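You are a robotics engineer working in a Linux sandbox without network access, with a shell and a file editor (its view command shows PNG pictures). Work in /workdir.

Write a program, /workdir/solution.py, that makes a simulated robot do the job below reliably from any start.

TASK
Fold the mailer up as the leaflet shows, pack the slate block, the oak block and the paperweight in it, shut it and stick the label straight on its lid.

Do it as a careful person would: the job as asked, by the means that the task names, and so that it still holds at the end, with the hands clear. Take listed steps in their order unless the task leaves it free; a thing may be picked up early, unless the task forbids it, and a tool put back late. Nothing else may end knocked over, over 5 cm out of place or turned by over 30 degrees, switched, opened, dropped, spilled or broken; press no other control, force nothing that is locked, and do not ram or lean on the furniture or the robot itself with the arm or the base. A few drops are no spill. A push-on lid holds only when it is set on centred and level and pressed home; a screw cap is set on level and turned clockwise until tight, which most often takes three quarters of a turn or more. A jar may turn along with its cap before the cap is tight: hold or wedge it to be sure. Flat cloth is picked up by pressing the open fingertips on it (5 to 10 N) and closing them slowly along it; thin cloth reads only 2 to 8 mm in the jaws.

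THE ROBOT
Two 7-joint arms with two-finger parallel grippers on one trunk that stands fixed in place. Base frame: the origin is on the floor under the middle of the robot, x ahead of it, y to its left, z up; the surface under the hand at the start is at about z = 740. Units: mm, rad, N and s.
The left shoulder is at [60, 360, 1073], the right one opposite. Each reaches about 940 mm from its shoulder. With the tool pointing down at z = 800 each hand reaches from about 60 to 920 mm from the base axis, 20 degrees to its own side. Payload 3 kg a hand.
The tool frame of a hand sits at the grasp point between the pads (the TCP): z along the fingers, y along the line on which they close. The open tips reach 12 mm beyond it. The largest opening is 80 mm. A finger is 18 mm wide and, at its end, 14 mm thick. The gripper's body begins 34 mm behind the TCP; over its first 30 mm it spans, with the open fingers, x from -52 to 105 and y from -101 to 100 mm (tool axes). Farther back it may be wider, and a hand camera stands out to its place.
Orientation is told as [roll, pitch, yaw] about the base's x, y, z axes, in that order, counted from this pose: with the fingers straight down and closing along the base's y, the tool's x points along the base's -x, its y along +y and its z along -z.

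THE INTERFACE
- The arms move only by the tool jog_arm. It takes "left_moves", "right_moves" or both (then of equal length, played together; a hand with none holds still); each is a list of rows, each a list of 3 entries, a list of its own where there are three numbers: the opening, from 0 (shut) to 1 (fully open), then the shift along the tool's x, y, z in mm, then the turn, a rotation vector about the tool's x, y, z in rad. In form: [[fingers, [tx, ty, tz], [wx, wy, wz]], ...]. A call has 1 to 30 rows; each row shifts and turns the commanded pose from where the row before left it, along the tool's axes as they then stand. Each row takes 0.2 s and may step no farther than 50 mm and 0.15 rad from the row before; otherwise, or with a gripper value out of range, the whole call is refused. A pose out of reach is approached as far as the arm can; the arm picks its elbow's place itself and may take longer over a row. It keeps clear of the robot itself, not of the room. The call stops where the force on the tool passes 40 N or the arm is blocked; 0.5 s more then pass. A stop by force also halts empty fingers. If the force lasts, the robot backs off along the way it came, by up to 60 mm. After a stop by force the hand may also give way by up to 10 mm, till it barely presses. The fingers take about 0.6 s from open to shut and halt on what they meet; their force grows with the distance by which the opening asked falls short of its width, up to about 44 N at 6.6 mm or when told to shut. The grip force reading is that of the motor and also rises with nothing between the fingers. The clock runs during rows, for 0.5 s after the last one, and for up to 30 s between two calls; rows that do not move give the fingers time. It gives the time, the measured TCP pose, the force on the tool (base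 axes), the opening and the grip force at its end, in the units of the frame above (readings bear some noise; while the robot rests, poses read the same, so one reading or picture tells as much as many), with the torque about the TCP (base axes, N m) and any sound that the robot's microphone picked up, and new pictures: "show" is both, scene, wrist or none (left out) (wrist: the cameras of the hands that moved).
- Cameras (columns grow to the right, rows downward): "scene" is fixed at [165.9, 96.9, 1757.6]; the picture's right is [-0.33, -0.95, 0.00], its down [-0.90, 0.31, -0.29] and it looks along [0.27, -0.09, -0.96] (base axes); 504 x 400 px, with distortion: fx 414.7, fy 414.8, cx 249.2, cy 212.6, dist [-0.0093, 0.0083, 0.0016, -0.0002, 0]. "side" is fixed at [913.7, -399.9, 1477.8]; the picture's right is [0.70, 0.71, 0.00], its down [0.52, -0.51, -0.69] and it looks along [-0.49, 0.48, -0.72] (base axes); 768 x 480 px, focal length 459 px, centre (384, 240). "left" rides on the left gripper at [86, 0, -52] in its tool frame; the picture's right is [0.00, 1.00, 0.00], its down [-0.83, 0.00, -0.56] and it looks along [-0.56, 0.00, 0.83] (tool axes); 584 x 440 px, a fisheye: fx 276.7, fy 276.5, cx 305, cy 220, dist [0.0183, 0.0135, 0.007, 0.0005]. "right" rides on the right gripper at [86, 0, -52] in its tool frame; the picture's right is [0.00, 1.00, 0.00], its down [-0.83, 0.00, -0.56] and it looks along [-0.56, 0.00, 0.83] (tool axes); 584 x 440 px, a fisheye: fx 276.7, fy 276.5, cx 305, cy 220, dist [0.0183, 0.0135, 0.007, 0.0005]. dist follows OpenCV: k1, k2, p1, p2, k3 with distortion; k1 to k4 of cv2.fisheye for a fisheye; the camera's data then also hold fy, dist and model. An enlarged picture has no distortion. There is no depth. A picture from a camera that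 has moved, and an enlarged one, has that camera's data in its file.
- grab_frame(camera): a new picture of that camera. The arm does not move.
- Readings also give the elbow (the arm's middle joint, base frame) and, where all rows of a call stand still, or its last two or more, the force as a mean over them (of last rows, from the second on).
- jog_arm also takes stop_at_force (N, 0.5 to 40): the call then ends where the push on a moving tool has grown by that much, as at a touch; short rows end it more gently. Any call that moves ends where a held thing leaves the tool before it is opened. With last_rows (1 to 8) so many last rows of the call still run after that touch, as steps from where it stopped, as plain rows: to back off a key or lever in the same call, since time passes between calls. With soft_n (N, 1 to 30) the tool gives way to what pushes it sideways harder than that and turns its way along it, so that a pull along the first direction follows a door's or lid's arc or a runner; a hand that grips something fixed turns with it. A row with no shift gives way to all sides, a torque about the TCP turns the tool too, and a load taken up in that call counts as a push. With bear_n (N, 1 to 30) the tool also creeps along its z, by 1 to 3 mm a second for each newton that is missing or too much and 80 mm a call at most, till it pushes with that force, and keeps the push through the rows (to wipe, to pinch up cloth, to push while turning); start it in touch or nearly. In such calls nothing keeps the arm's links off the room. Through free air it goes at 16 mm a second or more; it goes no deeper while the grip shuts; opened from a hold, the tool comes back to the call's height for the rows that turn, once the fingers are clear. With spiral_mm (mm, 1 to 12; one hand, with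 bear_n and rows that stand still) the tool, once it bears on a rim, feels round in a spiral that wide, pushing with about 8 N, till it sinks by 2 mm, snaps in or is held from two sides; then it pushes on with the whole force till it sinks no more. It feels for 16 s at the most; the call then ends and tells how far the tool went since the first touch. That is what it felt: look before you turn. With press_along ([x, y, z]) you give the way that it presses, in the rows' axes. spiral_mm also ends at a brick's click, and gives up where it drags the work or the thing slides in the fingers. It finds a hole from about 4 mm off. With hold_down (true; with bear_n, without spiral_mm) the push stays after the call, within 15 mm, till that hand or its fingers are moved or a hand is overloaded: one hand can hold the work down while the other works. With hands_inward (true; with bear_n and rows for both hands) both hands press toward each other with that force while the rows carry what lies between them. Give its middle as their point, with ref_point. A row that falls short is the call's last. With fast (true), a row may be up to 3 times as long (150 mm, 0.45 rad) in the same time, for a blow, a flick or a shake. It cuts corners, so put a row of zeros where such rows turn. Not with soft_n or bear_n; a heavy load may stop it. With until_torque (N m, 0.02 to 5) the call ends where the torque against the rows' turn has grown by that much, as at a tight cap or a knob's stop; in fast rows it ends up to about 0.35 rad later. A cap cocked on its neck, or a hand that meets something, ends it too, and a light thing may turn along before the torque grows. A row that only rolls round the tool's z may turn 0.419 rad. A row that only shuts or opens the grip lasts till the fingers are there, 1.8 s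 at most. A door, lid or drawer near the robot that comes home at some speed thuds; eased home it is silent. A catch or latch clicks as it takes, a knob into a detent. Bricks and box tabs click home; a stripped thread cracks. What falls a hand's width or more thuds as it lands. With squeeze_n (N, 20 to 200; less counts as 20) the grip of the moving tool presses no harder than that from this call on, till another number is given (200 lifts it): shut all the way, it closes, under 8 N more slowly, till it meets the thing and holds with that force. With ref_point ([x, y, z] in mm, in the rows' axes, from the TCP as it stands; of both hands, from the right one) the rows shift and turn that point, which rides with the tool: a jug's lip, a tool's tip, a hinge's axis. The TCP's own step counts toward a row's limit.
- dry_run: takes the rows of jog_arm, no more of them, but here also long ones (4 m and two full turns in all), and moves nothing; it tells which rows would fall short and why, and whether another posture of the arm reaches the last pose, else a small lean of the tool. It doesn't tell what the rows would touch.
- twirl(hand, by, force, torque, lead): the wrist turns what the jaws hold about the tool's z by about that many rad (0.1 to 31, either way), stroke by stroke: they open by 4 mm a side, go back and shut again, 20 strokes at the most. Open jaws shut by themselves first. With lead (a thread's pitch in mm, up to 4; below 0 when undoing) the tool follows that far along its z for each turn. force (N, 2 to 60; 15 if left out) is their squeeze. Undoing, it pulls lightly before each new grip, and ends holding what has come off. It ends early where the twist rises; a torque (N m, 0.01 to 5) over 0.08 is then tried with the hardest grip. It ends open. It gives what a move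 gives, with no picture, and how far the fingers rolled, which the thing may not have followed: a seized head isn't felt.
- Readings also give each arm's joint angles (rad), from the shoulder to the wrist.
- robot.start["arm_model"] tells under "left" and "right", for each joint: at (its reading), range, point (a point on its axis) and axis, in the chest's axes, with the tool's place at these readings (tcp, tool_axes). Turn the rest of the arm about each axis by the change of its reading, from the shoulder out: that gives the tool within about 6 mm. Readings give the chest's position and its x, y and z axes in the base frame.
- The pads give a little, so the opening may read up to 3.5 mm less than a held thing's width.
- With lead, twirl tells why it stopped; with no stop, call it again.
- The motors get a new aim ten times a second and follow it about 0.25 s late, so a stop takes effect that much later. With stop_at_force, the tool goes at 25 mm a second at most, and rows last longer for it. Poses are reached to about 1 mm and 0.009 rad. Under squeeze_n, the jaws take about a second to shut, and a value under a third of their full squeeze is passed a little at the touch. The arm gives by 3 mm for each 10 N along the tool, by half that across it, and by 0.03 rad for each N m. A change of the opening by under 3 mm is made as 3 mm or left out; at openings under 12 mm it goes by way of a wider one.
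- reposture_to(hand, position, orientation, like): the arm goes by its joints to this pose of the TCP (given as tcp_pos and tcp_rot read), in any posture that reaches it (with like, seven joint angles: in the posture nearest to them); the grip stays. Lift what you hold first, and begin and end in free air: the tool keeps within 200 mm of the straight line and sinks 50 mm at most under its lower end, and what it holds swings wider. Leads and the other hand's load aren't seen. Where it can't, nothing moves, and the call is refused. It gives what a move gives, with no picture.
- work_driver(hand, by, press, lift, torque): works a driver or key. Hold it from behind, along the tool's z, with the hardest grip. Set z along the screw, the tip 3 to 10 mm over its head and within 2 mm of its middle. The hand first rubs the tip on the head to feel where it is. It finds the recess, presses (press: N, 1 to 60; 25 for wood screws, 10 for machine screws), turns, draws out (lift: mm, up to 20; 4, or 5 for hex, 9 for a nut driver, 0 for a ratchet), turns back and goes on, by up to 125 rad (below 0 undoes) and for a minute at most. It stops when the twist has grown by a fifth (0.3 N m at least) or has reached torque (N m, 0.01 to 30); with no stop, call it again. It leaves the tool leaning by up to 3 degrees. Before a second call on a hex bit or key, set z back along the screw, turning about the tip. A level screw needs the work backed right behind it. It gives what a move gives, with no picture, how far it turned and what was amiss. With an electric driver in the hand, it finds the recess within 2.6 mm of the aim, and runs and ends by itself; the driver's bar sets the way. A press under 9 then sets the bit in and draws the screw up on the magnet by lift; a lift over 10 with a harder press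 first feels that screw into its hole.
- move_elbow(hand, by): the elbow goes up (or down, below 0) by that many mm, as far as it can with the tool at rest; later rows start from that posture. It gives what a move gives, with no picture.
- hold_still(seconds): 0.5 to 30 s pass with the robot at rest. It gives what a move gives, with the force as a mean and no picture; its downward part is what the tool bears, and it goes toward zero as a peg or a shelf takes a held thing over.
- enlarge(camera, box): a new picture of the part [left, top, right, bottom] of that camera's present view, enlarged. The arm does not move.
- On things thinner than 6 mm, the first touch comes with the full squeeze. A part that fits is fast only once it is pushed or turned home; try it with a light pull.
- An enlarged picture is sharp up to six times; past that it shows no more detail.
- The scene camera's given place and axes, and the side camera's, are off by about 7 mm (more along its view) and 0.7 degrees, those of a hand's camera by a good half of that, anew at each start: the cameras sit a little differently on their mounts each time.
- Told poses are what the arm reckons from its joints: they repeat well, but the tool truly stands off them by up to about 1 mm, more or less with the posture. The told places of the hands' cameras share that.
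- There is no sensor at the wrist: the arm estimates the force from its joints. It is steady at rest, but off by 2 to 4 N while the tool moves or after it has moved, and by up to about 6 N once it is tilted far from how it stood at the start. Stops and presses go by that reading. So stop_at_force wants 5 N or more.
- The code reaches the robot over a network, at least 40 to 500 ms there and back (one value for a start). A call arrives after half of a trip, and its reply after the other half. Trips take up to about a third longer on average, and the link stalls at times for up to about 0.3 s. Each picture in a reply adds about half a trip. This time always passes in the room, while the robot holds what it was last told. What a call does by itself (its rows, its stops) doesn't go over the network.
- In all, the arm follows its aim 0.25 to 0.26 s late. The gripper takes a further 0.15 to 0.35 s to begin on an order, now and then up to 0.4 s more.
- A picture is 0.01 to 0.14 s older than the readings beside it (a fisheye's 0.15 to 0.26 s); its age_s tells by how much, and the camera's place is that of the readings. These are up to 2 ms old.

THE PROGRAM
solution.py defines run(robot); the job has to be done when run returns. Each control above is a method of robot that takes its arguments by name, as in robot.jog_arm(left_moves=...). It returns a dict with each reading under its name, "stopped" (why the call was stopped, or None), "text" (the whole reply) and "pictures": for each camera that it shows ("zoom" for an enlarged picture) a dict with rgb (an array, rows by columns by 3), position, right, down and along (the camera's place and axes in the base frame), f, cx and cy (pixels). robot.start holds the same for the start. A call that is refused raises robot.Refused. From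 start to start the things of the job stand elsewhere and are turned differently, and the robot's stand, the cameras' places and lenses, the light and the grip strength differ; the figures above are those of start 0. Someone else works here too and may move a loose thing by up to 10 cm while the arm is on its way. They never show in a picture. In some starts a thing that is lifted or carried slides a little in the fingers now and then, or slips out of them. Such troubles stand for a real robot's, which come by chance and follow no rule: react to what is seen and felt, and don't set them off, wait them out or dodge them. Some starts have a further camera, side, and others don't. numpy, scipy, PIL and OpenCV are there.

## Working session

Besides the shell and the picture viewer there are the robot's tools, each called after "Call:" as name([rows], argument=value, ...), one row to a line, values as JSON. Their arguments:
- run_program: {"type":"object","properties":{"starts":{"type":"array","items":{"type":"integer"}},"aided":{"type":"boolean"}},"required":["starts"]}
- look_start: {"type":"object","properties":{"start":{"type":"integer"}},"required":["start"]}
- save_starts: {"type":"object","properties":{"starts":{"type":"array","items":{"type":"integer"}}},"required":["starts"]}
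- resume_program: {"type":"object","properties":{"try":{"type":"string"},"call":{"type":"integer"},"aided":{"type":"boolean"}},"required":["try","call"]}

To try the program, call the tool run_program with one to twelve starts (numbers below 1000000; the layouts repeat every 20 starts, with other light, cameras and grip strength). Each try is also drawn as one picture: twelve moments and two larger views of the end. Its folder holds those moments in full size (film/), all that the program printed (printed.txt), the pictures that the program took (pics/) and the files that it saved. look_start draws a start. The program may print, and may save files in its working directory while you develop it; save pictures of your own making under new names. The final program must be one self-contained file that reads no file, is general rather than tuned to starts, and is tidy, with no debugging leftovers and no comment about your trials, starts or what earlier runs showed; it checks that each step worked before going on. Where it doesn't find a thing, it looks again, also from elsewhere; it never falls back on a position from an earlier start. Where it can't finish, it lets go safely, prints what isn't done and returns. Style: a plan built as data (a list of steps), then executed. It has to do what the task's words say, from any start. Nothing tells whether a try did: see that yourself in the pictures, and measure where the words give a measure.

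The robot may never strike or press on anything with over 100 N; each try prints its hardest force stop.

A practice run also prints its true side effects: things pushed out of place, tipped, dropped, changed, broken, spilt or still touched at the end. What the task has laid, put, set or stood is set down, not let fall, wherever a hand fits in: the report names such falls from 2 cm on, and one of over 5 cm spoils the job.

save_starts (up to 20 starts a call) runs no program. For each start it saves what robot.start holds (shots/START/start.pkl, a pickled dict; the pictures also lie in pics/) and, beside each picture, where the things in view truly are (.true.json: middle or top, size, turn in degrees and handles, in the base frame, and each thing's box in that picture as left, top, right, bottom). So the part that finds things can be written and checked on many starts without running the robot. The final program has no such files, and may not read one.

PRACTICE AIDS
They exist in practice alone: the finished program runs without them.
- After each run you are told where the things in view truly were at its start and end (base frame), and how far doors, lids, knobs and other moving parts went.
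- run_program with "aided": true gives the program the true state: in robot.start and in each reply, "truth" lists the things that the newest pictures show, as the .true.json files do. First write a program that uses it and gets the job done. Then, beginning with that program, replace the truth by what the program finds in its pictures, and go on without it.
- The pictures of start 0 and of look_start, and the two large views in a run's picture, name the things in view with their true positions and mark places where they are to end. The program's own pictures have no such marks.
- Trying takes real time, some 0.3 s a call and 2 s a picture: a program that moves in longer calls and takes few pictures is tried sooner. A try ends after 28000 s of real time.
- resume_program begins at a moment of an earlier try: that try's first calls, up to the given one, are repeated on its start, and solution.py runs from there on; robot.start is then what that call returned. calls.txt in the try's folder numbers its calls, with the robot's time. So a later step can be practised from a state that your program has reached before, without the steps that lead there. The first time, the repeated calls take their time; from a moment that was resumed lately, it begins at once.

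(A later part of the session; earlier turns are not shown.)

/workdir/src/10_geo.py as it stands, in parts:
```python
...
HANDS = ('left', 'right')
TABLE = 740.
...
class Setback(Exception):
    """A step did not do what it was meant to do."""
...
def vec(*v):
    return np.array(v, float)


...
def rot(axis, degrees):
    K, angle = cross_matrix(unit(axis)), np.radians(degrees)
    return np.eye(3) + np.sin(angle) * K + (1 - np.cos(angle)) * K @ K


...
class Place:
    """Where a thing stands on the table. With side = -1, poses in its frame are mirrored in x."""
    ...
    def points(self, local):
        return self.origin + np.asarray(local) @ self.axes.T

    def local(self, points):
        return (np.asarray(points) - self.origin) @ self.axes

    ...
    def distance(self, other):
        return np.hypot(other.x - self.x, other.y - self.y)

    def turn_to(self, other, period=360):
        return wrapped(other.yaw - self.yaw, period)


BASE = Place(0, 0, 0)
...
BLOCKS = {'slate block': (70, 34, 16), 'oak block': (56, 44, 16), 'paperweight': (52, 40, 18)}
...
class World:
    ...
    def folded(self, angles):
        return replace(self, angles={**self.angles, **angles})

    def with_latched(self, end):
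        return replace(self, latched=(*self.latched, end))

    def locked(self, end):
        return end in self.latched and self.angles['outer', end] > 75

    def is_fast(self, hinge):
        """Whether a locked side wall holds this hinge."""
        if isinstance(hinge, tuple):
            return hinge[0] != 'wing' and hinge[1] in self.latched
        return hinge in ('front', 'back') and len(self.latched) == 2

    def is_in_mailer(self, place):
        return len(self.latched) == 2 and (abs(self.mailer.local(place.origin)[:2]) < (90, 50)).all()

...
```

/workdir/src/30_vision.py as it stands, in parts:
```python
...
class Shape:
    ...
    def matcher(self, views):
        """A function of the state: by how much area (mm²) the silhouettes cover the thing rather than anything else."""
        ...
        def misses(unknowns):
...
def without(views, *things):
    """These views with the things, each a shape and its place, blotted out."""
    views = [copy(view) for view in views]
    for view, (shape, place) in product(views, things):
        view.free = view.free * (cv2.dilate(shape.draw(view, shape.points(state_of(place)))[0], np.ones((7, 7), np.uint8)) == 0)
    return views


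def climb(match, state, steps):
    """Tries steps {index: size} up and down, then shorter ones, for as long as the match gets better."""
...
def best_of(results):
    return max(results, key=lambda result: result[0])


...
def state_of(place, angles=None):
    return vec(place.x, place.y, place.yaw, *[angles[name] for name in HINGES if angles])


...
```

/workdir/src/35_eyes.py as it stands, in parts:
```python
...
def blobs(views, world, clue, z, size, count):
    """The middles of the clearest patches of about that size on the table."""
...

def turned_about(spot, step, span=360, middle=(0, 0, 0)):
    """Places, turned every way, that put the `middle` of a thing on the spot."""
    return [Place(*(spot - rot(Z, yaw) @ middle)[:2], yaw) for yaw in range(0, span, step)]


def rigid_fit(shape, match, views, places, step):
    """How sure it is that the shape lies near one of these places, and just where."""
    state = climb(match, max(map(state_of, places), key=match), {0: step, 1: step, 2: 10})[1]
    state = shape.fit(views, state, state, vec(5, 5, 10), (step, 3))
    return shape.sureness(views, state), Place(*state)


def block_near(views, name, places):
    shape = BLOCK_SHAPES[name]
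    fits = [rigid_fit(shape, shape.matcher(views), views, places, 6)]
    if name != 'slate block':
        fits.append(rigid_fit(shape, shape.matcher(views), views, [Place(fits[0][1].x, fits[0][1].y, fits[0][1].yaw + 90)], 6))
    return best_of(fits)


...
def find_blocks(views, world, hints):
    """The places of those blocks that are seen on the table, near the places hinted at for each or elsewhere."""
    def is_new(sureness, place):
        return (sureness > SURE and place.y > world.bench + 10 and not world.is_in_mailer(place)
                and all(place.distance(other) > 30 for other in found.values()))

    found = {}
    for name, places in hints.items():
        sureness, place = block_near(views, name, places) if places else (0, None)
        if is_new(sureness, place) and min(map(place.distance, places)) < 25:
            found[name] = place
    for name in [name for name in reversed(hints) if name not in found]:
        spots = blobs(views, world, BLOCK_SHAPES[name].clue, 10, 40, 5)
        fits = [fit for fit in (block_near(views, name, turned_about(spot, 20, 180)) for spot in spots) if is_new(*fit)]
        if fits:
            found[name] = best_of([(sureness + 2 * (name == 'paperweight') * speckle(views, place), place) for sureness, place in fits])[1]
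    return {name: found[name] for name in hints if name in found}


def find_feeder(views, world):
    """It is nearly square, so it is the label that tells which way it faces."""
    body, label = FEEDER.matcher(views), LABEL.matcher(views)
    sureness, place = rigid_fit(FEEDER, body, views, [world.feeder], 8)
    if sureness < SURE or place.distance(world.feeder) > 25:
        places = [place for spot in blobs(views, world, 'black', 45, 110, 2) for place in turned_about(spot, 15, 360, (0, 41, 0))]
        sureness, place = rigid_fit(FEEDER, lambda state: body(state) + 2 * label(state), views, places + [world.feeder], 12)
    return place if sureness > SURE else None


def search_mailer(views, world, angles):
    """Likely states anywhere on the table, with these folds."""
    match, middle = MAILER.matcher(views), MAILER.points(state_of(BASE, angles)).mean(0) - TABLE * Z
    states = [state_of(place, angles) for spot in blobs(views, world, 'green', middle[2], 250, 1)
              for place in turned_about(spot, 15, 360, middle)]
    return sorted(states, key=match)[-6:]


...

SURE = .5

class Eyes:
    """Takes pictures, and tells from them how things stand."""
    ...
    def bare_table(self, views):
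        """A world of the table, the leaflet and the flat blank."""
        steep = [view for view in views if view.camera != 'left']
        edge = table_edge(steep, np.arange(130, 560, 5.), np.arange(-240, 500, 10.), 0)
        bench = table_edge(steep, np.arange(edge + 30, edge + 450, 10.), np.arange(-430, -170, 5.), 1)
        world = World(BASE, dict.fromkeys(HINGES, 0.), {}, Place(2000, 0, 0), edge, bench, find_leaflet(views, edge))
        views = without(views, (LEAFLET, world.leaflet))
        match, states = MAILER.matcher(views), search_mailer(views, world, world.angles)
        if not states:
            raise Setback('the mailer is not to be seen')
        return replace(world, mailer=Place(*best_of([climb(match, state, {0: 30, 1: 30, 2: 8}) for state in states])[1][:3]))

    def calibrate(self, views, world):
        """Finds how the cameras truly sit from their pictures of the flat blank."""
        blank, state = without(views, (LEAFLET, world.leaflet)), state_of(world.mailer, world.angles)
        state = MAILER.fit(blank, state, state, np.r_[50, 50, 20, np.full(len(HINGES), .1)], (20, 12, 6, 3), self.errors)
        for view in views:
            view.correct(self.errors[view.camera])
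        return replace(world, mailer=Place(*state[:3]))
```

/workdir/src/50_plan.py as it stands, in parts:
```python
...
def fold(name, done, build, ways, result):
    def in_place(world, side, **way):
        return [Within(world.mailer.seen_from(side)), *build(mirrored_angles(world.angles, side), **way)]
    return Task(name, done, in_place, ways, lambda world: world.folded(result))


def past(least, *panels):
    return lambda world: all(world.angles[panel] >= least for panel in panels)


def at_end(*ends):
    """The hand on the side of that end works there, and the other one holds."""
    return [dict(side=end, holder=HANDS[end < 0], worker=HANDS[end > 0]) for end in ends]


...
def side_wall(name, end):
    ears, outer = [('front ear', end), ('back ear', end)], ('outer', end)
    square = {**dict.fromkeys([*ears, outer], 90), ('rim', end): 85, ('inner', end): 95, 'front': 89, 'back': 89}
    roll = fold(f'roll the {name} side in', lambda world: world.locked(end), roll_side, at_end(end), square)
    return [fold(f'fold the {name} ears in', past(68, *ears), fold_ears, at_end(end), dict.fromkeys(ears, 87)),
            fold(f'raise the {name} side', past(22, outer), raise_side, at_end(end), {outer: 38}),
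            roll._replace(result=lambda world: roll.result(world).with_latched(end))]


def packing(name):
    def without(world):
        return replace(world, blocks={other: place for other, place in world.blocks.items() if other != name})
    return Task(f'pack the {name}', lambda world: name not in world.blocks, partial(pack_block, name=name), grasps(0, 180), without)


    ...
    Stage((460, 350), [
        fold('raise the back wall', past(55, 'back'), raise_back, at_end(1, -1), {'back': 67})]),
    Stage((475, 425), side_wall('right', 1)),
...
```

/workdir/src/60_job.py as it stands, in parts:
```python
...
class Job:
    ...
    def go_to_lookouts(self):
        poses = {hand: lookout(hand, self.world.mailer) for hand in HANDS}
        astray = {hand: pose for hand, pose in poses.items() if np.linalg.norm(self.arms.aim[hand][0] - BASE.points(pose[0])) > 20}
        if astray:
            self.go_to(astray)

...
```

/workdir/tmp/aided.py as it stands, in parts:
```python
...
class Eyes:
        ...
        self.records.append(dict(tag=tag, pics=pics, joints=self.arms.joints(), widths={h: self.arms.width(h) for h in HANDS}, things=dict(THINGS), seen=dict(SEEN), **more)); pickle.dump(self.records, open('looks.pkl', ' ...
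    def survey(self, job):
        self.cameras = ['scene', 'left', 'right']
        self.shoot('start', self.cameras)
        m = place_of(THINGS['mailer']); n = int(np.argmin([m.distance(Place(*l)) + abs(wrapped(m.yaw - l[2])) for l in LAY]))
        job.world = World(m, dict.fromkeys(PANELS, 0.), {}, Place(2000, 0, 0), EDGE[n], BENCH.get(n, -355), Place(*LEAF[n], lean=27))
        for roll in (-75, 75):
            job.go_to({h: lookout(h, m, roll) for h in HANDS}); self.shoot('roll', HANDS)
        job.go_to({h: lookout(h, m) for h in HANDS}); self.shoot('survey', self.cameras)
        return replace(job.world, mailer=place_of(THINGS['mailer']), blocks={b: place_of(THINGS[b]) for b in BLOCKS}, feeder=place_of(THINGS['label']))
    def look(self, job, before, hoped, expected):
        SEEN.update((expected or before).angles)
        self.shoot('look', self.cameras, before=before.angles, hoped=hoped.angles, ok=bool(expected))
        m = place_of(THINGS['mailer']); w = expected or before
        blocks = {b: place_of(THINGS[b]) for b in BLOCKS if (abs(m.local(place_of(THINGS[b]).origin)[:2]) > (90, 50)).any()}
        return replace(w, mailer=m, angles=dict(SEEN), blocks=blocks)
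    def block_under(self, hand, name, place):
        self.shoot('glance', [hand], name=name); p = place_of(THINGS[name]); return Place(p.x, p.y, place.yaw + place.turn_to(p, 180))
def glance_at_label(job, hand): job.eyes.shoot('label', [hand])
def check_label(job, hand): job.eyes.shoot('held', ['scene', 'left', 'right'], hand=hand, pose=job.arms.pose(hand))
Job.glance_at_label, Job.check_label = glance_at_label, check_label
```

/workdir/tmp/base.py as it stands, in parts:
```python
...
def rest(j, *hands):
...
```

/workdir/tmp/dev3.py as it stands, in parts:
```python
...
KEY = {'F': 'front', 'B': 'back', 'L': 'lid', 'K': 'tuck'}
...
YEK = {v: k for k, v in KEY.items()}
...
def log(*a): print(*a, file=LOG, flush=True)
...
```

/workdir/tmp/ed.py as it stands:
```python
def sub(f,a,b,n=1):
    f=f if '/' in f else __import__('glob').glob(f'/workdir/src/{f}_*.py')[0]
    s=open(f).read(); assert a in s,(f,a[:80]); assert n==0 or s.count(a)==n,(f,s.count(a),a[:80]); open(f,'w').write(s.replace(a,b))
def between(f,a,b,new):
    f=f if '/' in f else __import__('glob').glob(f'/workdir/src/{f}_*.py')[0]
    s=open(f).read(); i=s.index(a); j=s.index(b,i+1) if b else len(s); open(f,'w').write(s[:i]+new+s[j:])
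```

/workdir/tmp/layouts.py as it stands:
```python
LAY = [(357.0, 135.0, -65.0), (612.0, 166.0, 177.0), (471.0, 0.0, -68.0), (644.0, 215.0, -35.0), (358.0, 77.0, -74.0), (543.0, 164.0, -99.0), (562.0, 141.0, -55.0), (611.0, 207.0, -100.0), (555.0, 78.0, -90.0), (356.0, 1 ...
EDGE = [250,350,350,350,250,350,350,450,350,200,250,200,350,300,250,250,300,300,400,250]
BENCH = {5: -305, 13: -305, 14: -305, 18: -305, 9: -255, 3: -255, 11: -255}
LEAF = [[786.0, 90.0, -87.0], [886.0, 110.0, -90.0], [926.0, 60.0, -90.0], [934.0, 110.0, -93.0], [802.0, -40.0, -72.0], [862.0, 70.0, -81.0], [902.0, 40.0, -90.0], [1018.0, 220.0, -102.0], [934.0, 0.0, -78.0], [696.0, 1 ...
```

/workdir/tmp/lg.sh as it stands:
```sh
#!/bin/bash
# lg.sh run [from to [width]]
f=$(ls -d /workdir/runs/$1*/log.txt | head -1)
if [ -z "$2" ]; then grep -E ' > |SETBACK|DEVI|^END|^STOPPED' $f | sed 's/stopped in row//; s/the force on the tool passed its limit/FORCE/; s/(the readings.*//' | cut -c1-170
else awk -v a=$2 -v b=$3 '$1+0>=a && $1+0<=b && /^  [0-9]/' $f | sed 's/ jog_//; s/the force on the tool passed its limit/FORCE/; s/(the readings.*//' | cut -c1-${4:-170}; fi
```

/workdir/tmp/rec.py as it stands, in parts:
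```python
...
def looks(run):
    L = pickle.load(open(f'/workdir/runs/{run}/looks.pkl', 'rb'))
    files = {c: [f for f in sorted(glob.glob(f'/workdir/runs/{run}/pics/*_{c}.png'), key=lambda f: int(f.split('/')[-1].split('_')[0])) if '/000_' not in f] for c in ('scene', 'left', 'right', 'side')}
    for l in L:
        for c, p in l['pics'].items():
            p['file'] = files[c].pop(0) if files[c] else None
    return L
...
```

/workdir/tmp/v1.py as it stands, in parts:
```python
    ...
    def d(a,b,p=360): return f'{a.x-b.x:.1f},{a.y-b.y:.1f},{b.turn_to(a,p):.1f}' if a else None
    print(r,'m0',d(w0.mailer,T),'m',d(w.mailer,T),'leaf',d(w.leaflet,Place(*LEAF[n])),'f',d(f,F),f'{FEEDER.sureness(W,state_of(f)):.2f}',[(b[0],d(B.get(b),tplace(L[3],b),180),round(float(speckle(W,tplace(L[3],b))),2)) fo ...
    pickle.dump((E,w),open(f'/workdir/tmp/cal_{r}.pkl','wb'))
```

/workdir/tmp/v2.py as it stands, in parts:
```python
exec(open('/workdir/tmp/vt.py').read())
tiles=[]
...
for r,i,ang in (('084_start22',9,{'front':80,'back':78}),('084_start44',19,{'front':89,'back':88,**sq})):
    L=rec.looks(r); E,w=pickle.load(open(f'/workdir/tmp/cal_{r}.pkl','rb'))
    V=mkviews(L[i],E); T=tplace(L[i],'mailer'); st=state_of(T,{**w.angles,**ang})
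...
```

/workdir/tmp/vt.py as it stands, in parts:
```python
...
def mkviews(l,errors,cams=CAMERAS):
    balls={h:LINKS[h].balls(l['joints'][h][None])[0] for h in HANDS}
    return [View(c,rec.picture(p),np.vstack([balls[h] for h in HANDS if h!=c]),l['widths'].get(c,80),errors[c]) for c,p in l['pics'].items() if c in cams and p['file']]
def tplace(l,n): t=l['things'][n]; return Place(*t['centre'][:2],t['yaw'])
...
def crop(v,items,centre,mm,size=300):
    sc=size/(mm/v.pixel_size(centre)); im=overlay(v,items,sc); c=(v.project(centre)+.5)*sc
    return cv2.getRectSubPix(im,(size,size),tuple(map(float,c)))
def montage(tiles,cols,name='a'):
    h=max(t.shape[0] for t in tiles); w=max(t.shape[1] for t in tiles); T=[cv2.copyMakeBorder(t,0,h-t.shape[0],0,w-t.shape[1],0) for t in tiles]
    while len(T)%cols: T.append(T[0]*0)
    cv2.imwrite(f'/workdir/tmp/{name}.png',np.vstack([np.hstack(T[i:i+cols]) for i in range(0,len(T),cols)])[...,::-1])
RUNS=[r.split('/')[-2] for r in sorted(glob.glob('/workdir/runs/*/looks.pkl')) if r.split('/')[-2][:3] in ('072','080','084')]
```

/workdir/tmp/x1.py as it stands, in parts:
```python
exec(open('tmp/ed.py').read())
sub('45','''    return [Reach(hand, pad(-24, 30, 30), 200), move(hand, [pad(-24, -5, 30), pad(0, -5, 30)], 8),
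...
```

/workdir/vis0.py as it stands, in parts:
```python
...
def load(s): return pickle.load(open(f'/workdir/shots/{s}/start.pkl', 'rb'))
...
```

View /workdir/tmp/a.png

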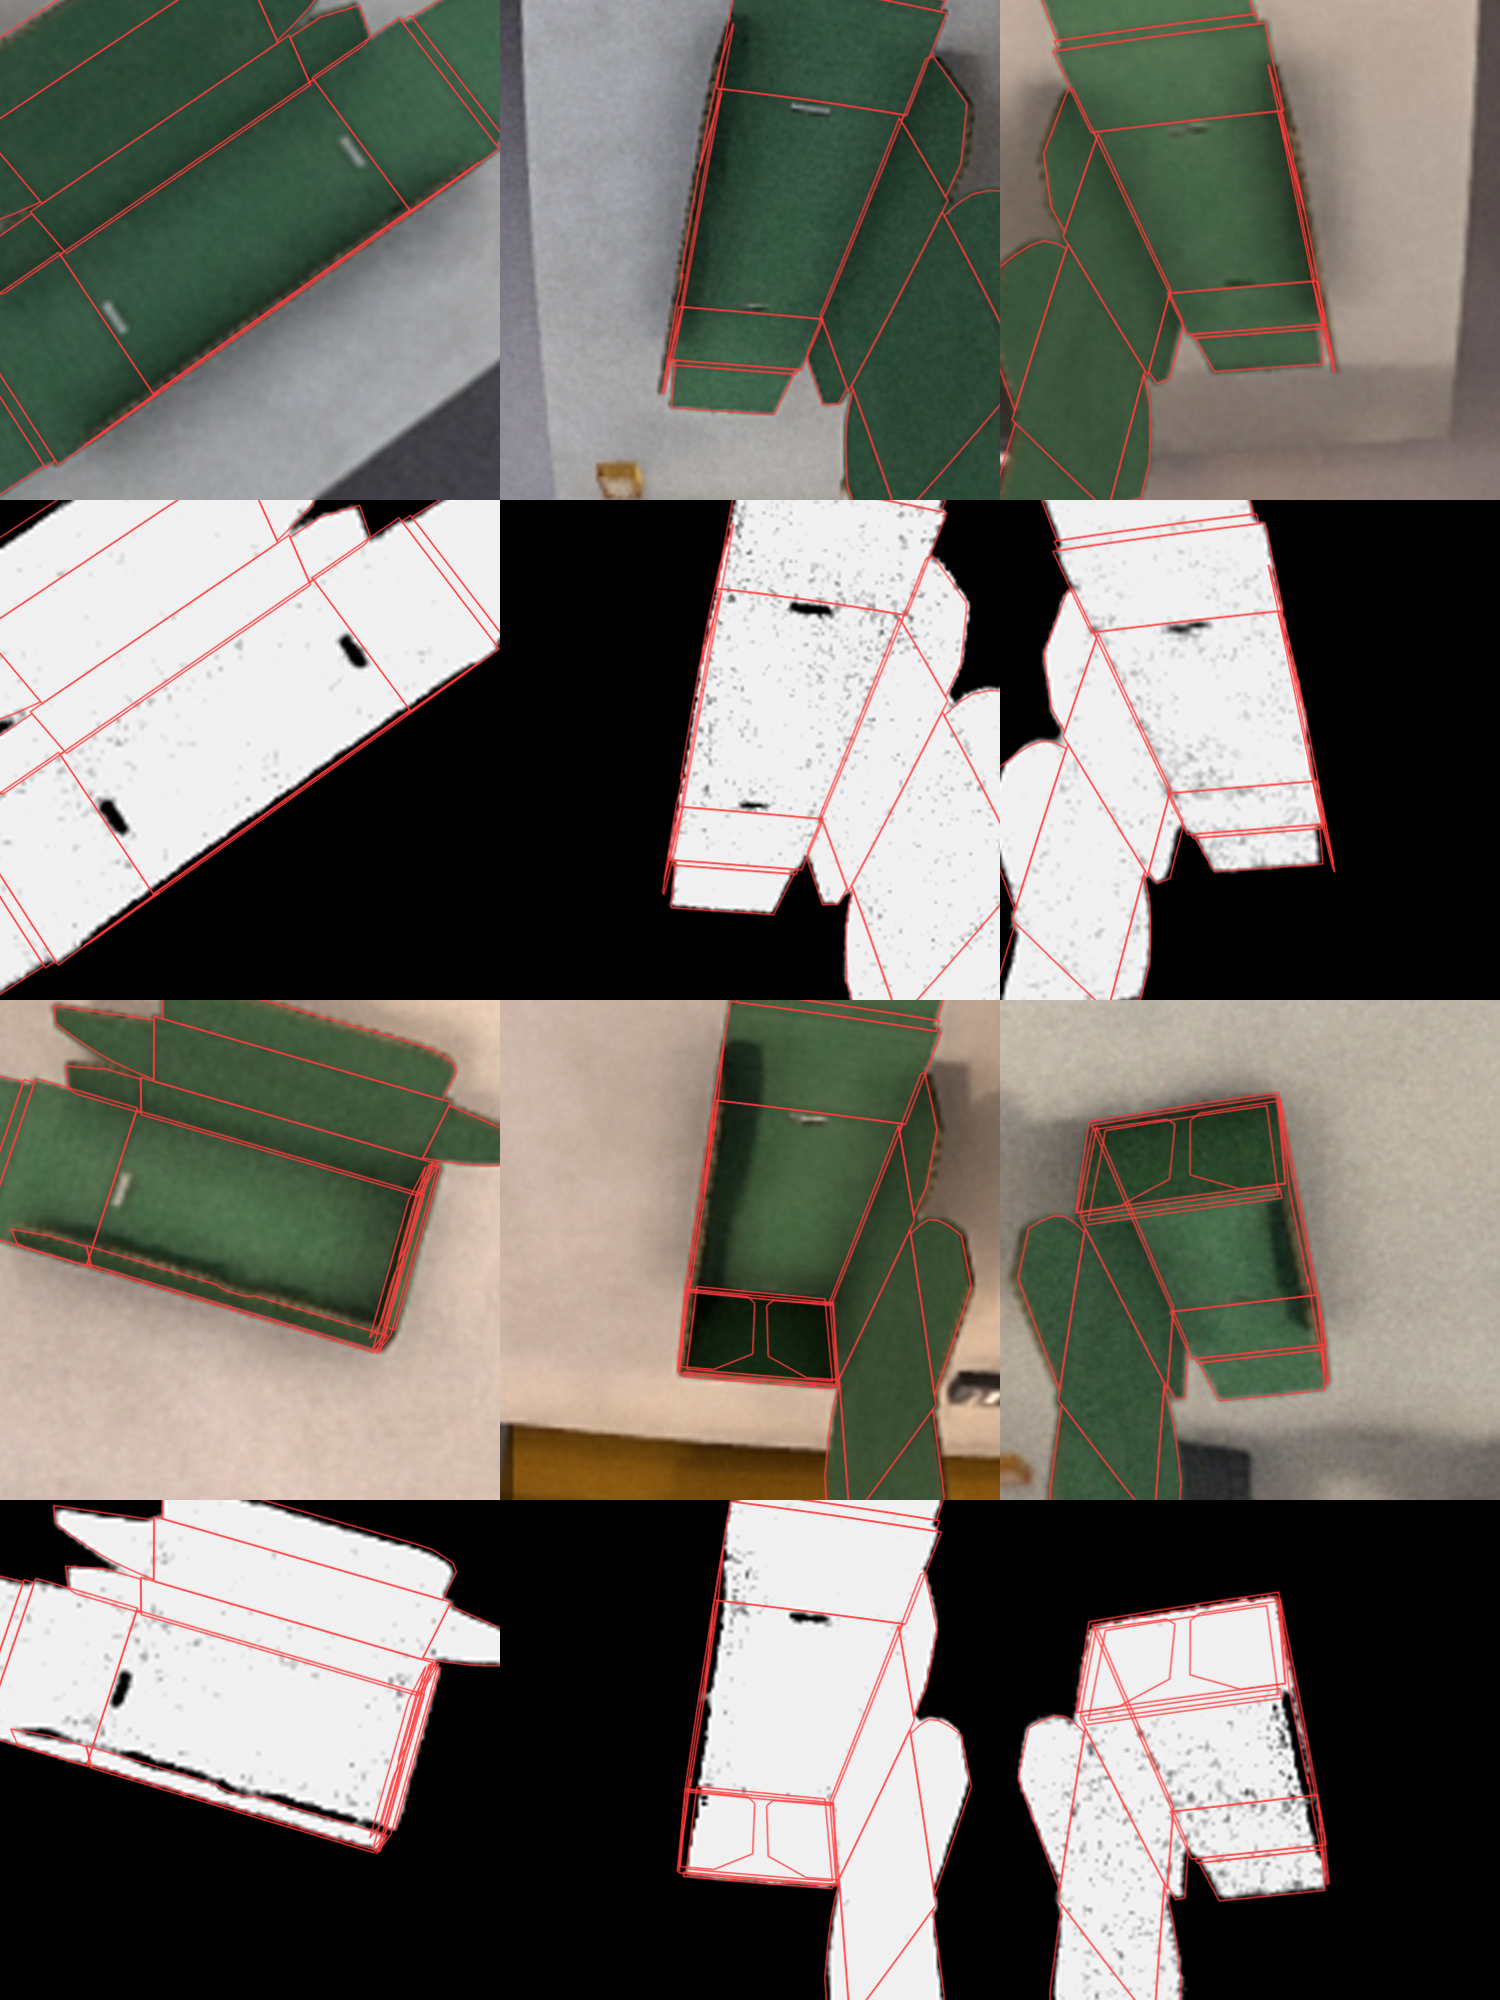

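```bash
cd /workdir && python3 - <<'EOF'
exec(open('tmp/ed.py').read())
between('10','    def with_latched(self, end):','    def locked(','''    def with_latched(self, end):
        square = {(panel, end): 90 for panel in ('front ear', 'back ear', 'outer', 'rim', 'inner')}
        return replace(self.folded({**square, 'front': 89, 'back': 89}), latched=tuple({*self.latched, end}))

''')
sub('10',"return hinge in ('front', 'back') and len(self.latched) == 2","return hinge in ('front', 'back') and bool(self.latched)")
sub('10',"""    def is_in_mailer(""","""    def steepest(self, hinge):
        \"\"\"The furthest fold at which a hinge can be at rest.\"\"\"
        return 82 if hinge == 'front' and not self.latched else 120 if hinge == 'tuck' else 92

    def is_in_mailer(""")
between('50',"    square = {**dict","def packing(","""    roll = fold(f'roll the {name} side in', lambda world: world.locked(end), roll_side, at_end(end), {})
    return [fold(f'fold the {name} ears in', past(68, *ears), fold_ears, at_end(end), dict.fromkeys(ears, 87)),
            fold(f'raise the {name} side', past(22, outer), raise_side, at_end(end), {outer: 38}),
            roll._replace(result=lambda world: world.with_latched(end))]


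""")
sub('50',"at_end(1, -1), {'back': 67})","at_end(1, -1), {'back': 78})")
sub('50',"at_end(end), dict.fromkeys(ears, 87)),","at_end(end), dict.fromkeys(ears, 87)),")
between('35','def turned_about(','def rigid_fit(','''def turned_about(spot, yaws, middle=(0, 0, 0)):
    """Places, turned in these ways, that put the `middle` of a thing on the spot."""
    return [Place(*(spot - rot(Z, yaw) @ middle)[:2], yaw) for yaw in yaws]


''')
sub('35','turned_about(spot, 20, 180)','turned_about(spot, range(0, 180, 20))')
sub('35','turned_about(spot, 15, 360, (0, 41, 0))','turned_about(spot, range(0, 360, 15), (0, 41, 0))')
between('35','def search_mailer(','SURE = ','''def search_mailer(views, world, turn):
    """Likely states anywhere on the table, with the folds of this world and turned from it by up to `turn`."""
    match, middle = MAILER.matcher(views), MAILER.points(state_of(BASE, world.angles)).mean(0) - TABLE * Z
    states = [state_of(place, world.angles) for spot in blobs(views, world, 'green', middle[2], 250, 1)
              for place in turned_about(spot, world.mailer.yaw + np.arange(-turn, turn, 15), middle)]
    return sorted(states, key=match)[-6:]


def find_mailer(views, likely, other):
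    """How sure it is of the mailer's state, and that state. Folds that no picture shows stay as in the likely world."""
    def merit(state):
        return match(state) - 3 * abs(state - expected)[3:].sum()

    def placed(states):
        return best_of([climb(merit, state, {0: 12, 1: 12, 2: 5}) for state in states])[1]

    def refined(states, loose):
        state = placed(states)
        for _ in range(2):
            for index in 3 + np.flatnonzero(loose):
                angles = [state[index], expected[index], *range(0, int(limits[index]), 10)]
                state = max([np.where(np.arange(len(state)) == index, angle, state) for angle in angles], key=merit)
            state = placed([state])
        state = np.minimum(MAILER.fit(views, state, state, np.r_[10, 10, 5, np.where(loose, 5, .3)]), limits)
        return MAILER.sureness(views, state), state

    match, expected = MAILER.matcher(views), state_of(likely.mailer, likely.angles)
    limits = vec(*[np.inf] * 3, *map(likely.steepest, HINGES))
    guesses = np.unique([state_of(a.mailer, b.angles) for a, b in product((likely, other), repeat=2)], axis=0)
    sureness, state = refined(guesses, [not likely.is_fast(hinge) for hinge in HINGES])
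    if sureness < .8:
        anew = refined([state, *search_mailer(views, likely, 60), *search_mailer(views, other, 60)], [True] * len(HINGES))
        if anew[0] > sureness + .1:
            return anew
    return sureness, state


def label_on_lid(views, mailer):
    """The label's place, if it is seen on the lid."""
    places = [Place(*mailer.points((x, y, 0))[:2], mailer.yaw) for x in range(-60, 61, 15) for y in (-10, 0, 10)]
    match = LID_LABEL.matcher(views)
    sureness, place = rigid_fit(LID_LABEL, lambda state: match(state) - 200 * max(0, abs(mailer.local((*state[:2], 0))[1]) - 15), views, places, 5)
    return sureness, place


''')
sub('35',"search_mailer(views, world, world.angles)","search_mailer(views, world, 180)")
open('src/35_eyes.py','a').write('''
    def survey(self, job):
        """Looks from several sides, and again if the blank was moved meanwhile."""
        for _ in range(3):
            views = self.views()
            world = self.bare_table(views)
            for roll in (-75, 75, 0):
                job.go_to_lookouts(world, roll)
                views += self.views(HANDS if roll else CAMERAS)
            world = self.calibrate(views, self.bare_table(views[-3:]))
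            if MAILER.sureness(views[:3], state_of(world.mailer, world.angles)) > .75:
                break
        world = replace(world, blocks=dict.fromkeys(BLOCKS, NOWHERE))
        return self.look(job, world, world, views)

    def look(self, job, likely, other, views=None):
        """The world as it is now, which may be like either of these. Looks from other sides for what it misses."""
        views = views or self.views()
        for roll in (-75, 75):
            try:
                return self.interpret(views, likely, other)
            except Setback:
                job.go_to_lookouts(likely, roll)
                views = self.views() + views
        return self.interpret(views, likely, other)

    @staticmethod
    def interpret(views, likely, other):
        views = without(views, (LEAFLET, likely.leaflet))
        feeder = find_feeder(views, likely)
        if not feeder:
            raise Setback('the label feeder is not to be seen')
        views = without(views, (FEEDER, feeder))
        hints = {name: [world.blocks[name] for world in (likely, other) if name in world.blocks] for name in {**likely.blocks, **other.blocks}}
        sureness, state = find_mailer(without(views, *[(BLOCK_SHAPES[name], place) for name in hints for place in hints[name]]), likely, other)
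        if sureness < SURE:
            raise Setback('the mailer is not to be seen standing on the table')
        world = replace(likely, feeder=feeder, mailer=Place(*state[:3]), angles=dict(zip(HINGES, state[3:])))
        blocks = find_blocks(views, world, hints)
        for name in likely.blocks:
            if name not in blocks:
                raise Setback(f'the {name} is not to be seen')
        return replace(world, blocks=blocks)
''')
sub('35',"SURE = .5","SURE, NOWHERE = .5, Place(-2000, 0, 0)")
sub('35',"{}, Place(2000, 0, 0), edge","{}, NOWHERE, edge")
sub('35',"sureness, place = block_near(views, name, places) if places else (0, None)","sureness, place = block_near(views, name, places)")
EOF
cat > tmp/v3.py <<'EOF'
exec(open('/workdir/tmp/vt.py').read())
import re
def logged(r):
    """true angles from the log, with their call numbers"""
    out=[]
    for line in open(f'/workdir/runs/{r}/log.txt'):
        m=re.match(r'  (\d+) \S* (\w+) t=\d+ \[(.*?)\]',line)
        if m: out.append((int(m.group(1)),{KEY[k]:int(v) for k,v in re.findall(r'(\w+)=(-?\d+)',m.group(3))}))
    return out
sel=[r for r in RUNS if any(r.endswith('t'+a) for a in sys.argv[2:])] if sys.argv[2:] else RUNS
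_fm=find_mailer; LAST=[0]
def find_mailer(*a): res=_fm(*a); LAST[0]=res[0]; return res
for r in sel[int(sys.argv[1])::2]:
    L=rec.looks(r); E,w=pickle.load(open(f'/workdir/tmp/cal_{r}.pkl','rb')); prev=L[3]; LG=logged(r)
    for i,l in enumerate(L):
        if l['tag']!='look' or len(l['pics'])<3 or not all(p['file'] for p in l['pics'].values()): continue
        t0=time.time(); V=mkviews(l,E); T=tplace(l,'mailer'); call=l['pics']['right']['call']
        delta={k:v for k,v in l['hoped'].items() if l['before'].get(k)!=v and k in HINGES}
        moved=T.distance(tplace(prev,'mailer'))>15 or abs(T.turn_to(tplace(prev,'mailer')))>8
        hoped=replace(w.folded(delta),mailer=Place(T.x+3,T.y-3,T.yaw+2) if moved and l['ok'] else w.mailer)
        for s in (1,-1):
            if l['hoped'][('inner',s)]>80 and s not in hoped.latched: hoped=hoped.with_latched(s)
        if l['ok']:
            tb={b:tplace(l,b) for b in hoped.blocks}
            hoped=replace(hoped,blocks={b:(Place(p.x+2,p.y+2,p.yaw) if p.distance(w.blocks[b])>15 else w.blocks[b]) for b,p in tb.items() if not replace(hoped,mailer=T).is_in_mailer(p)})
        likely,other=(hoped,w) if l['ok'] else (w,hoped)
        try: w=Eyes.interpret(V,likely,other)
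        except Setback as e: print(r[9:],i,'SETBACK',e); w=likely; prev=l; continue
        loc=T.local(w.mailer.origin)
        truth={}
        for n,a in LG:
            if call-12<=n<=call+4: truth.update(a)
        diff=' '.join(f"{YEK[k]}{v:.0f}>{w.angles[k]:.0f}" for k,v in truth.items() if abs(w.angles[k]-v)>(4 if not w.is_fast(k) else 8))
        odd=' '.join(f"({YEK[k]}{likely.angles[k]:.0f}>{w.angles[k]:.0f})" for k in HINGES if k not in truth and abs(w.angles[k]-likely.angles[k])>8)
        bl=' '.join(f"{b[0]}{p.distance(tplace(l,b)):.0f},{p.turn_to(tplace(l,b),180):.0f}" for b,p in w.blocks.items() if p.distance(tplace(l,b))>5 or abs(p.turn_to(tplace(l,b),180))>5)
        extra=set(w.blocks)-set(likely.blocks); fd=w.feeder.distance(tplace(L[3],'label'))
        bad=np.hypot(*loc[:2])>2 or abs(T.turn_to(w.mailer))>1.2 or diff or odd or bl or extra or LAST[0]<.68 or fd>10 or not l['ok']
        if bad: print(r[9:],i,'ok' if l['ok'] else 'NO',f'{LAST[0]:.2f} {loc[0]:.1f},{loc[1]:.1f},{T.turn_to(w.mailer):.1f}',diff,odd,bl,extra or '',f'f{fd:.0f}' if fd>10 else '',f'{time.time()-t0:.0f}s',flush=True)
        prev=l
EOF
(python3 tmp/v3.py 0 44 22 27 38 33 41 > tmp/o0 2>&1 & python3 tmp/v3.py 1 44 22 27 38 33 41 > tmp/o1 2>&1; wait); cat tmp/o0 tmp/o1 | grep -v Warn
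```

```text
22 5 ok 0.94 0.4,-0.3,0.3 rFe-10>-2 lFe-10>-2     3s
22 8 SETBACK the label feeder is not to be seen
22 9 SETBACK the label feeder is not to be seen
22 10 SETBACK the label feeder is not to be seen
22 11 SETBACK the label feeder is not to be seen
22 12 SETBACK the label feeder is not to be seen
22 14 ok 0.90 0.8,0.4,0.3 lFe95>87 lBe96>89     2s
22 15 ok 0.90 -0.1,0.7,0.1 lI6>-0 lT7>1 lFe95>87 lBe96>90     2s
22 17 SETBACK the label feeder is not to be seen
22 19 SETBACK the label feeder is not to be seen
22 21 SETBACK the label feeder is not to be seen
22 23 SETBACK the label feeder is not to be seen
22 24 SETBACK the label feeder is not to be seen
22 25 ok 0.83 0.2,0.6,0.3 rLw-9>1     2s
22 27 ok 0.78 -0.6,1.0,0.2 rLw37>86     7s
22 28 ok 0.85 -0.1,1.1,0.6 rLw88>83     2s
22 29 ok 0.91 -0.8,-0.3,0.1 rLw88>83     2s
22 33 ok 0.75 -0.3,-0.1,0.1 rLw88>83     6s
33 4 ok 0.94 0.6,-0.6,-0.3  (F14>-1)    3s
33 6 ok 0.93 1.0,-0.5,-0.5 lFe-10>1 rFe-10>-1     3s
33 8 NO 0.93 1.2,-0.8,-0.5      4s
33 13 SETBACK the slate block is not to be seen
33 15 SETBACK the slate block is not to be seen
33 16 SETBACK the label feeder is not to be seen
33 18 SETBACK the label feeder is not to be seen
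33 19 SETBACK the label feeder is not to be seen
33 20 SETBACK the label feeder is not to be seen
33 21 SETBACK the label feeder is not to be seen
33 22 SETBACK the label feeder is not to be seen
33 23 SETBACK the label feeder is not to be seen
33 25 SETBACK the label feeder is not to be seen
33 26 SETBACK the label feeder is not to be seen
33 27 SETBACK the label feeder is not to be seen
33 29 SETBACK the label feeder is not to be seen
33 31 SETBACK the label feeder is not to be seen
33 33 SETBACK the label feeder is not to be seen
33 34 SETBACK the label feeder is not to be seen
33 35 ok 0.78 -0.3,0.4,0.1 lLw-5>-0     7s
33 38 ok 0.85 -1.3,0.2,0.2 lLw88>78     1s
33 39 ok 0.89 -0.7,0.2,0.1 lLw88>77     2s
33 43 ok 0.71 -1.1,1.1,0.3 lLw88>77     5s
41 5 ok 0.92 -0.3,-0.8,0.3 lFe-9>-1 rFe-9>-1     2s
41 11 ok 0.92 -0.2,0.5,0.2 L12>5     3s
41 12 SETBACK the label feeder is not to be seen
41 13 SETBACK the label feeder is not to be seen
41 14 ok 0.91 0.5,0.6,0.0 rI6>2 rFe94>88 K13>2     3s
41 16 ok 0.90 -0.1,0.8,0.3 lFe95>91     2s
41 17 ok 0.89 -0.2,0.7,-0.0 lI6>0 lT7>1 lBe96>91     2s
41 19 SETBACK the label feeder is not to be seen
41 21 SETBACK the label feeder is not to be seen
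41 25 SETBACK the label feeder is not to be seen
41 26 SETBACK the label feeder is not to be seen
41 27 ok 0.80 -0.0,0.1,0.3 rLw-8>1     1s
41 29 SETBACK the label feeder is not to be seen
41 30 ok 0.85 0.2,1.2,0.0 L44>40     1s
41 31 ok 0.91 -0.1,0.2,0.6 L92>85     1s
41 34 NO 0.91 -0.5,0.4,0.8 L92>84     1s
41 38 ok 0.91 -0.2,0.2,0.7 L92>85     1s
27 5 ok 0.93 0.0,-0.2,0.0 rFe-12>1 lFe-12>0     2s
27 11 SETBACK the label feeder is not to be seen
27 12 SETBACK the label feeder is not to be seen
27 13 SETBACK the label feeder is not to be seen
27 14 SETBACK the label feeder is not to be seen
27 16 ok 0.90 -0.2,0.0,0.2 lFe96>87 lBe96>90     2s
27 17 ok 0.90 -1.3,-0.3,0.2 lI6>1 lFe96>87 lBe96>91     2s
27 18 ok 0.90 -2.1,0.1,-0.0      3s
27 20 ok 0.86 -2.1,0.4,0.0      3s
27 22 NO 0.86 -2.0,0.4,-0.1      2s
27 24 ok 0.85 -2.1,0.3,0.0      2s
27 26 ok 0.83 -2.2,0.3,-0.1      3s
27 30 ok 0.84 -0.9,0.3,-0.1 lLw-7>1     2s
27 34 ok 0.90 -2.4,-1.1,0.0      2s
27 38 ok 0.73 -2.3,-0.2,0.1      6s
38 5 ok 0.92 -0.6,-0.4,-0.4 F83>76 rFe-10>12 lFe-10>2     3s
38 7 ok 0.92 -0.7,-0.3,-0.3 F83>77     3s
38 8 ok 0.94 -0.5,-0.2,-0.1  (rFe16>51)    3s
38 9 SETBACK the label feeder is not to be seen
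38 10 SETBACK the label feeder is not to be seen
38 11 SETBACK the label feeder is not to be seen
38 12 SETBACK the label feeder is not to be seen
38 13 SETBACK the label feeder is not to be seen
38 14 SETBACK the label feeder is not to be seen
38 15 SETBACK the label feeder is not to be seen
38 16 SETBACK the label feeder is not to be seen
38 18 SETBACK the label feeder is not to be seen
38 20 SETBACK the label feeder is not to be seen
38 22 SETBACK the label feeder is not to be seen
38 24 SETBACK the label feeder is not to be seen
38 26 SETBACK the label feeder is not to be seen
38 27 SETBACK the label feeder is not to be seen
38 28 ok 0.86 -0.7,0.2,0.2 rLw-8>0     2s
38 31 ok 0.88 0.4,1.0,-0.0 L46>38     2s
38 32 ok 0.92 0.1,-0.2,-0.4 L92>83     2s
38 36 ok 0.75 0.6,0.1,-0.5 L92>83     6s
44 4 NO 0.95 -0.7,-0.9,0.4      2s
44 6 ok 0.94 -0.6,-0.4,0.4 rFe-9>-0 lFe-9>-1     3s
44 12 ok 0.92 -1.0,0.6,0.4 lBe-6>-1 L12>2 lO3>-1     3s
44 16 SETBACK the label feeder is not to be seen
44 17 SETBACK the label feeder is not to be seen
44 18 SETBACK the label feeder is not to be seen
44 19 SETBACK the label feeder is not to be seen
44 20 ok 0.90 -0.6,-0.4,-0.0 lFe96>87 lBe96>91     3s
44 21 SETBACK the label feeder is not to be seen
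44 22 SETBACK the label feeder is not to be seen
44 24 SETBACK the label feeder is not to be seen
44 26 SETBACK the label feeder is not to be seen
44 28 SETBACK the label feeder is not to be seen
44 29 SETBACK the label feeder is not to be seen
44 30 SETBACK the label feeder is not to be seen
44 31 SETBACK the label feeder is not to be seen
44 32 SETBACK the label feeder is not to be seen
44 38 ok 0.73 -0.9,-0.1,0.2 L92>86     5s
```

```bash
cd /workdir && tmp/lg.sh 084_start33 | head -4; tmp/lg.sh 084_start33 34 44 120; cat > tmp/v2.py <<'EOF'
exec(open('/workdir/tmp/vt.py').read())
tiles=[]
for r,i,ang in (('084_start22',27,{'front':90,'back':89,'lid':25,'tuck':44,('wing',1):37,('wing',-1):36}),('084_start38',32,{'front':89,'back':91,'lid':92,'tuck':88,('wing',1):88,('wing',-1):88}),('084_start38',27,{})):
    L=rec.looks(r); E,w=pickle.load(open(f'/workdir/tmp/cal_{r}.pkl','rb')); w=w.with_latched(1).with_latched(-1)
    V=mkviews(L[i],E); T=tplace(L[i],'mailer'); st=state_of(T,{**w.angles,**ang})
    for v in V: tiles.append(crop(v,[(MAILER,st)] if ang else [],T.points((0,0,70 if ang else 20)),340 if ang.get('lid')==25 else 250,450))
    if ang.get('lid')==25:
      for v in V:
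        v.rgb=np.dstack([v.clues['green'].likely*200]*3); tiles.append(crop(v,[(MAILER,st)],T.points((0,0,70)),340,450))
montage(tiles,3)
EOF
python3 tmp/v2.py
```

```text
17 t=26 (459,174,150) [] > loosen the front wall  1,r,l,0 m=25 (2r 1s)
41 t=75 (459,175,150) [] > loosen the front wall  1,r,l,0 m=24 (1r 1s)
64 t=123 (459,175,150) [F=10] > raise the front wall  -1,r,l,0,1 m=24 (4r 1s)
88 t=177 (459,174,150) [F=83] > move the slate block aside ['(755,-245,0)'] r,90,140.0 m=25 (200r 36s)
  34 12M t=65 [] m[459, 175, 742],150.0,0 l[1,-1,0]w80 r[-1,2,3]w80@[29.3,35.8,32.3]
  35 14R t=67 [] m[459, 175, 742],150.0,0 l[0,-2,-1]w80@[118.3,-127.3,300.3] r[-3,0,3]w80
  36 14R repo t=69 [] m[459, 175, 742],150.0,0 l[0,-2,-1]w80 r[-3,0,2]w80
  37 15R t=71 [] m[459, 175, 742],150.0,0 l[-1,-2,-1]w80 r[-2,3,1]w80@[29.6,36.3,299.3]
  38 15R repo t=75 [] m[459, 175, 742],150.0,0 l[0,-1,0]w80 r[-4,2,0]w80
  39 15R grab t=75 [] m[459, 175, 742],150.0,0 l[0,-1,0]w80 r[-4,2,0]w80 NOTE taken
  40 15R grab t=75 [] m[459, 175, 742],150.0,0 l[0,-1,0]w80 r[-4,2,0]w80 NOTE taken
  41 15R grab t=75 [] m[459, 175, 742],150.0,0 l[0,-1,0]w80 r[-4,2,0]w80 NOTE taken
  42 1R repo t=79 [] m[459, 175, 742],150.0,0 l[0,-1,0]w80 r[-4,1,0]w80
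  43 1R t=81 [] m[459, 175, 742],150.0,0 l[2,0,0]w80@[39.8,-24.9,22.0] r[-4,2,2]w80
  44 2T t=82 [] m[459, 175, 741],150.0,0 l[0,-2,-1]w80@[40.0,-25.2,15.3] r[-4,2,2]w80
```

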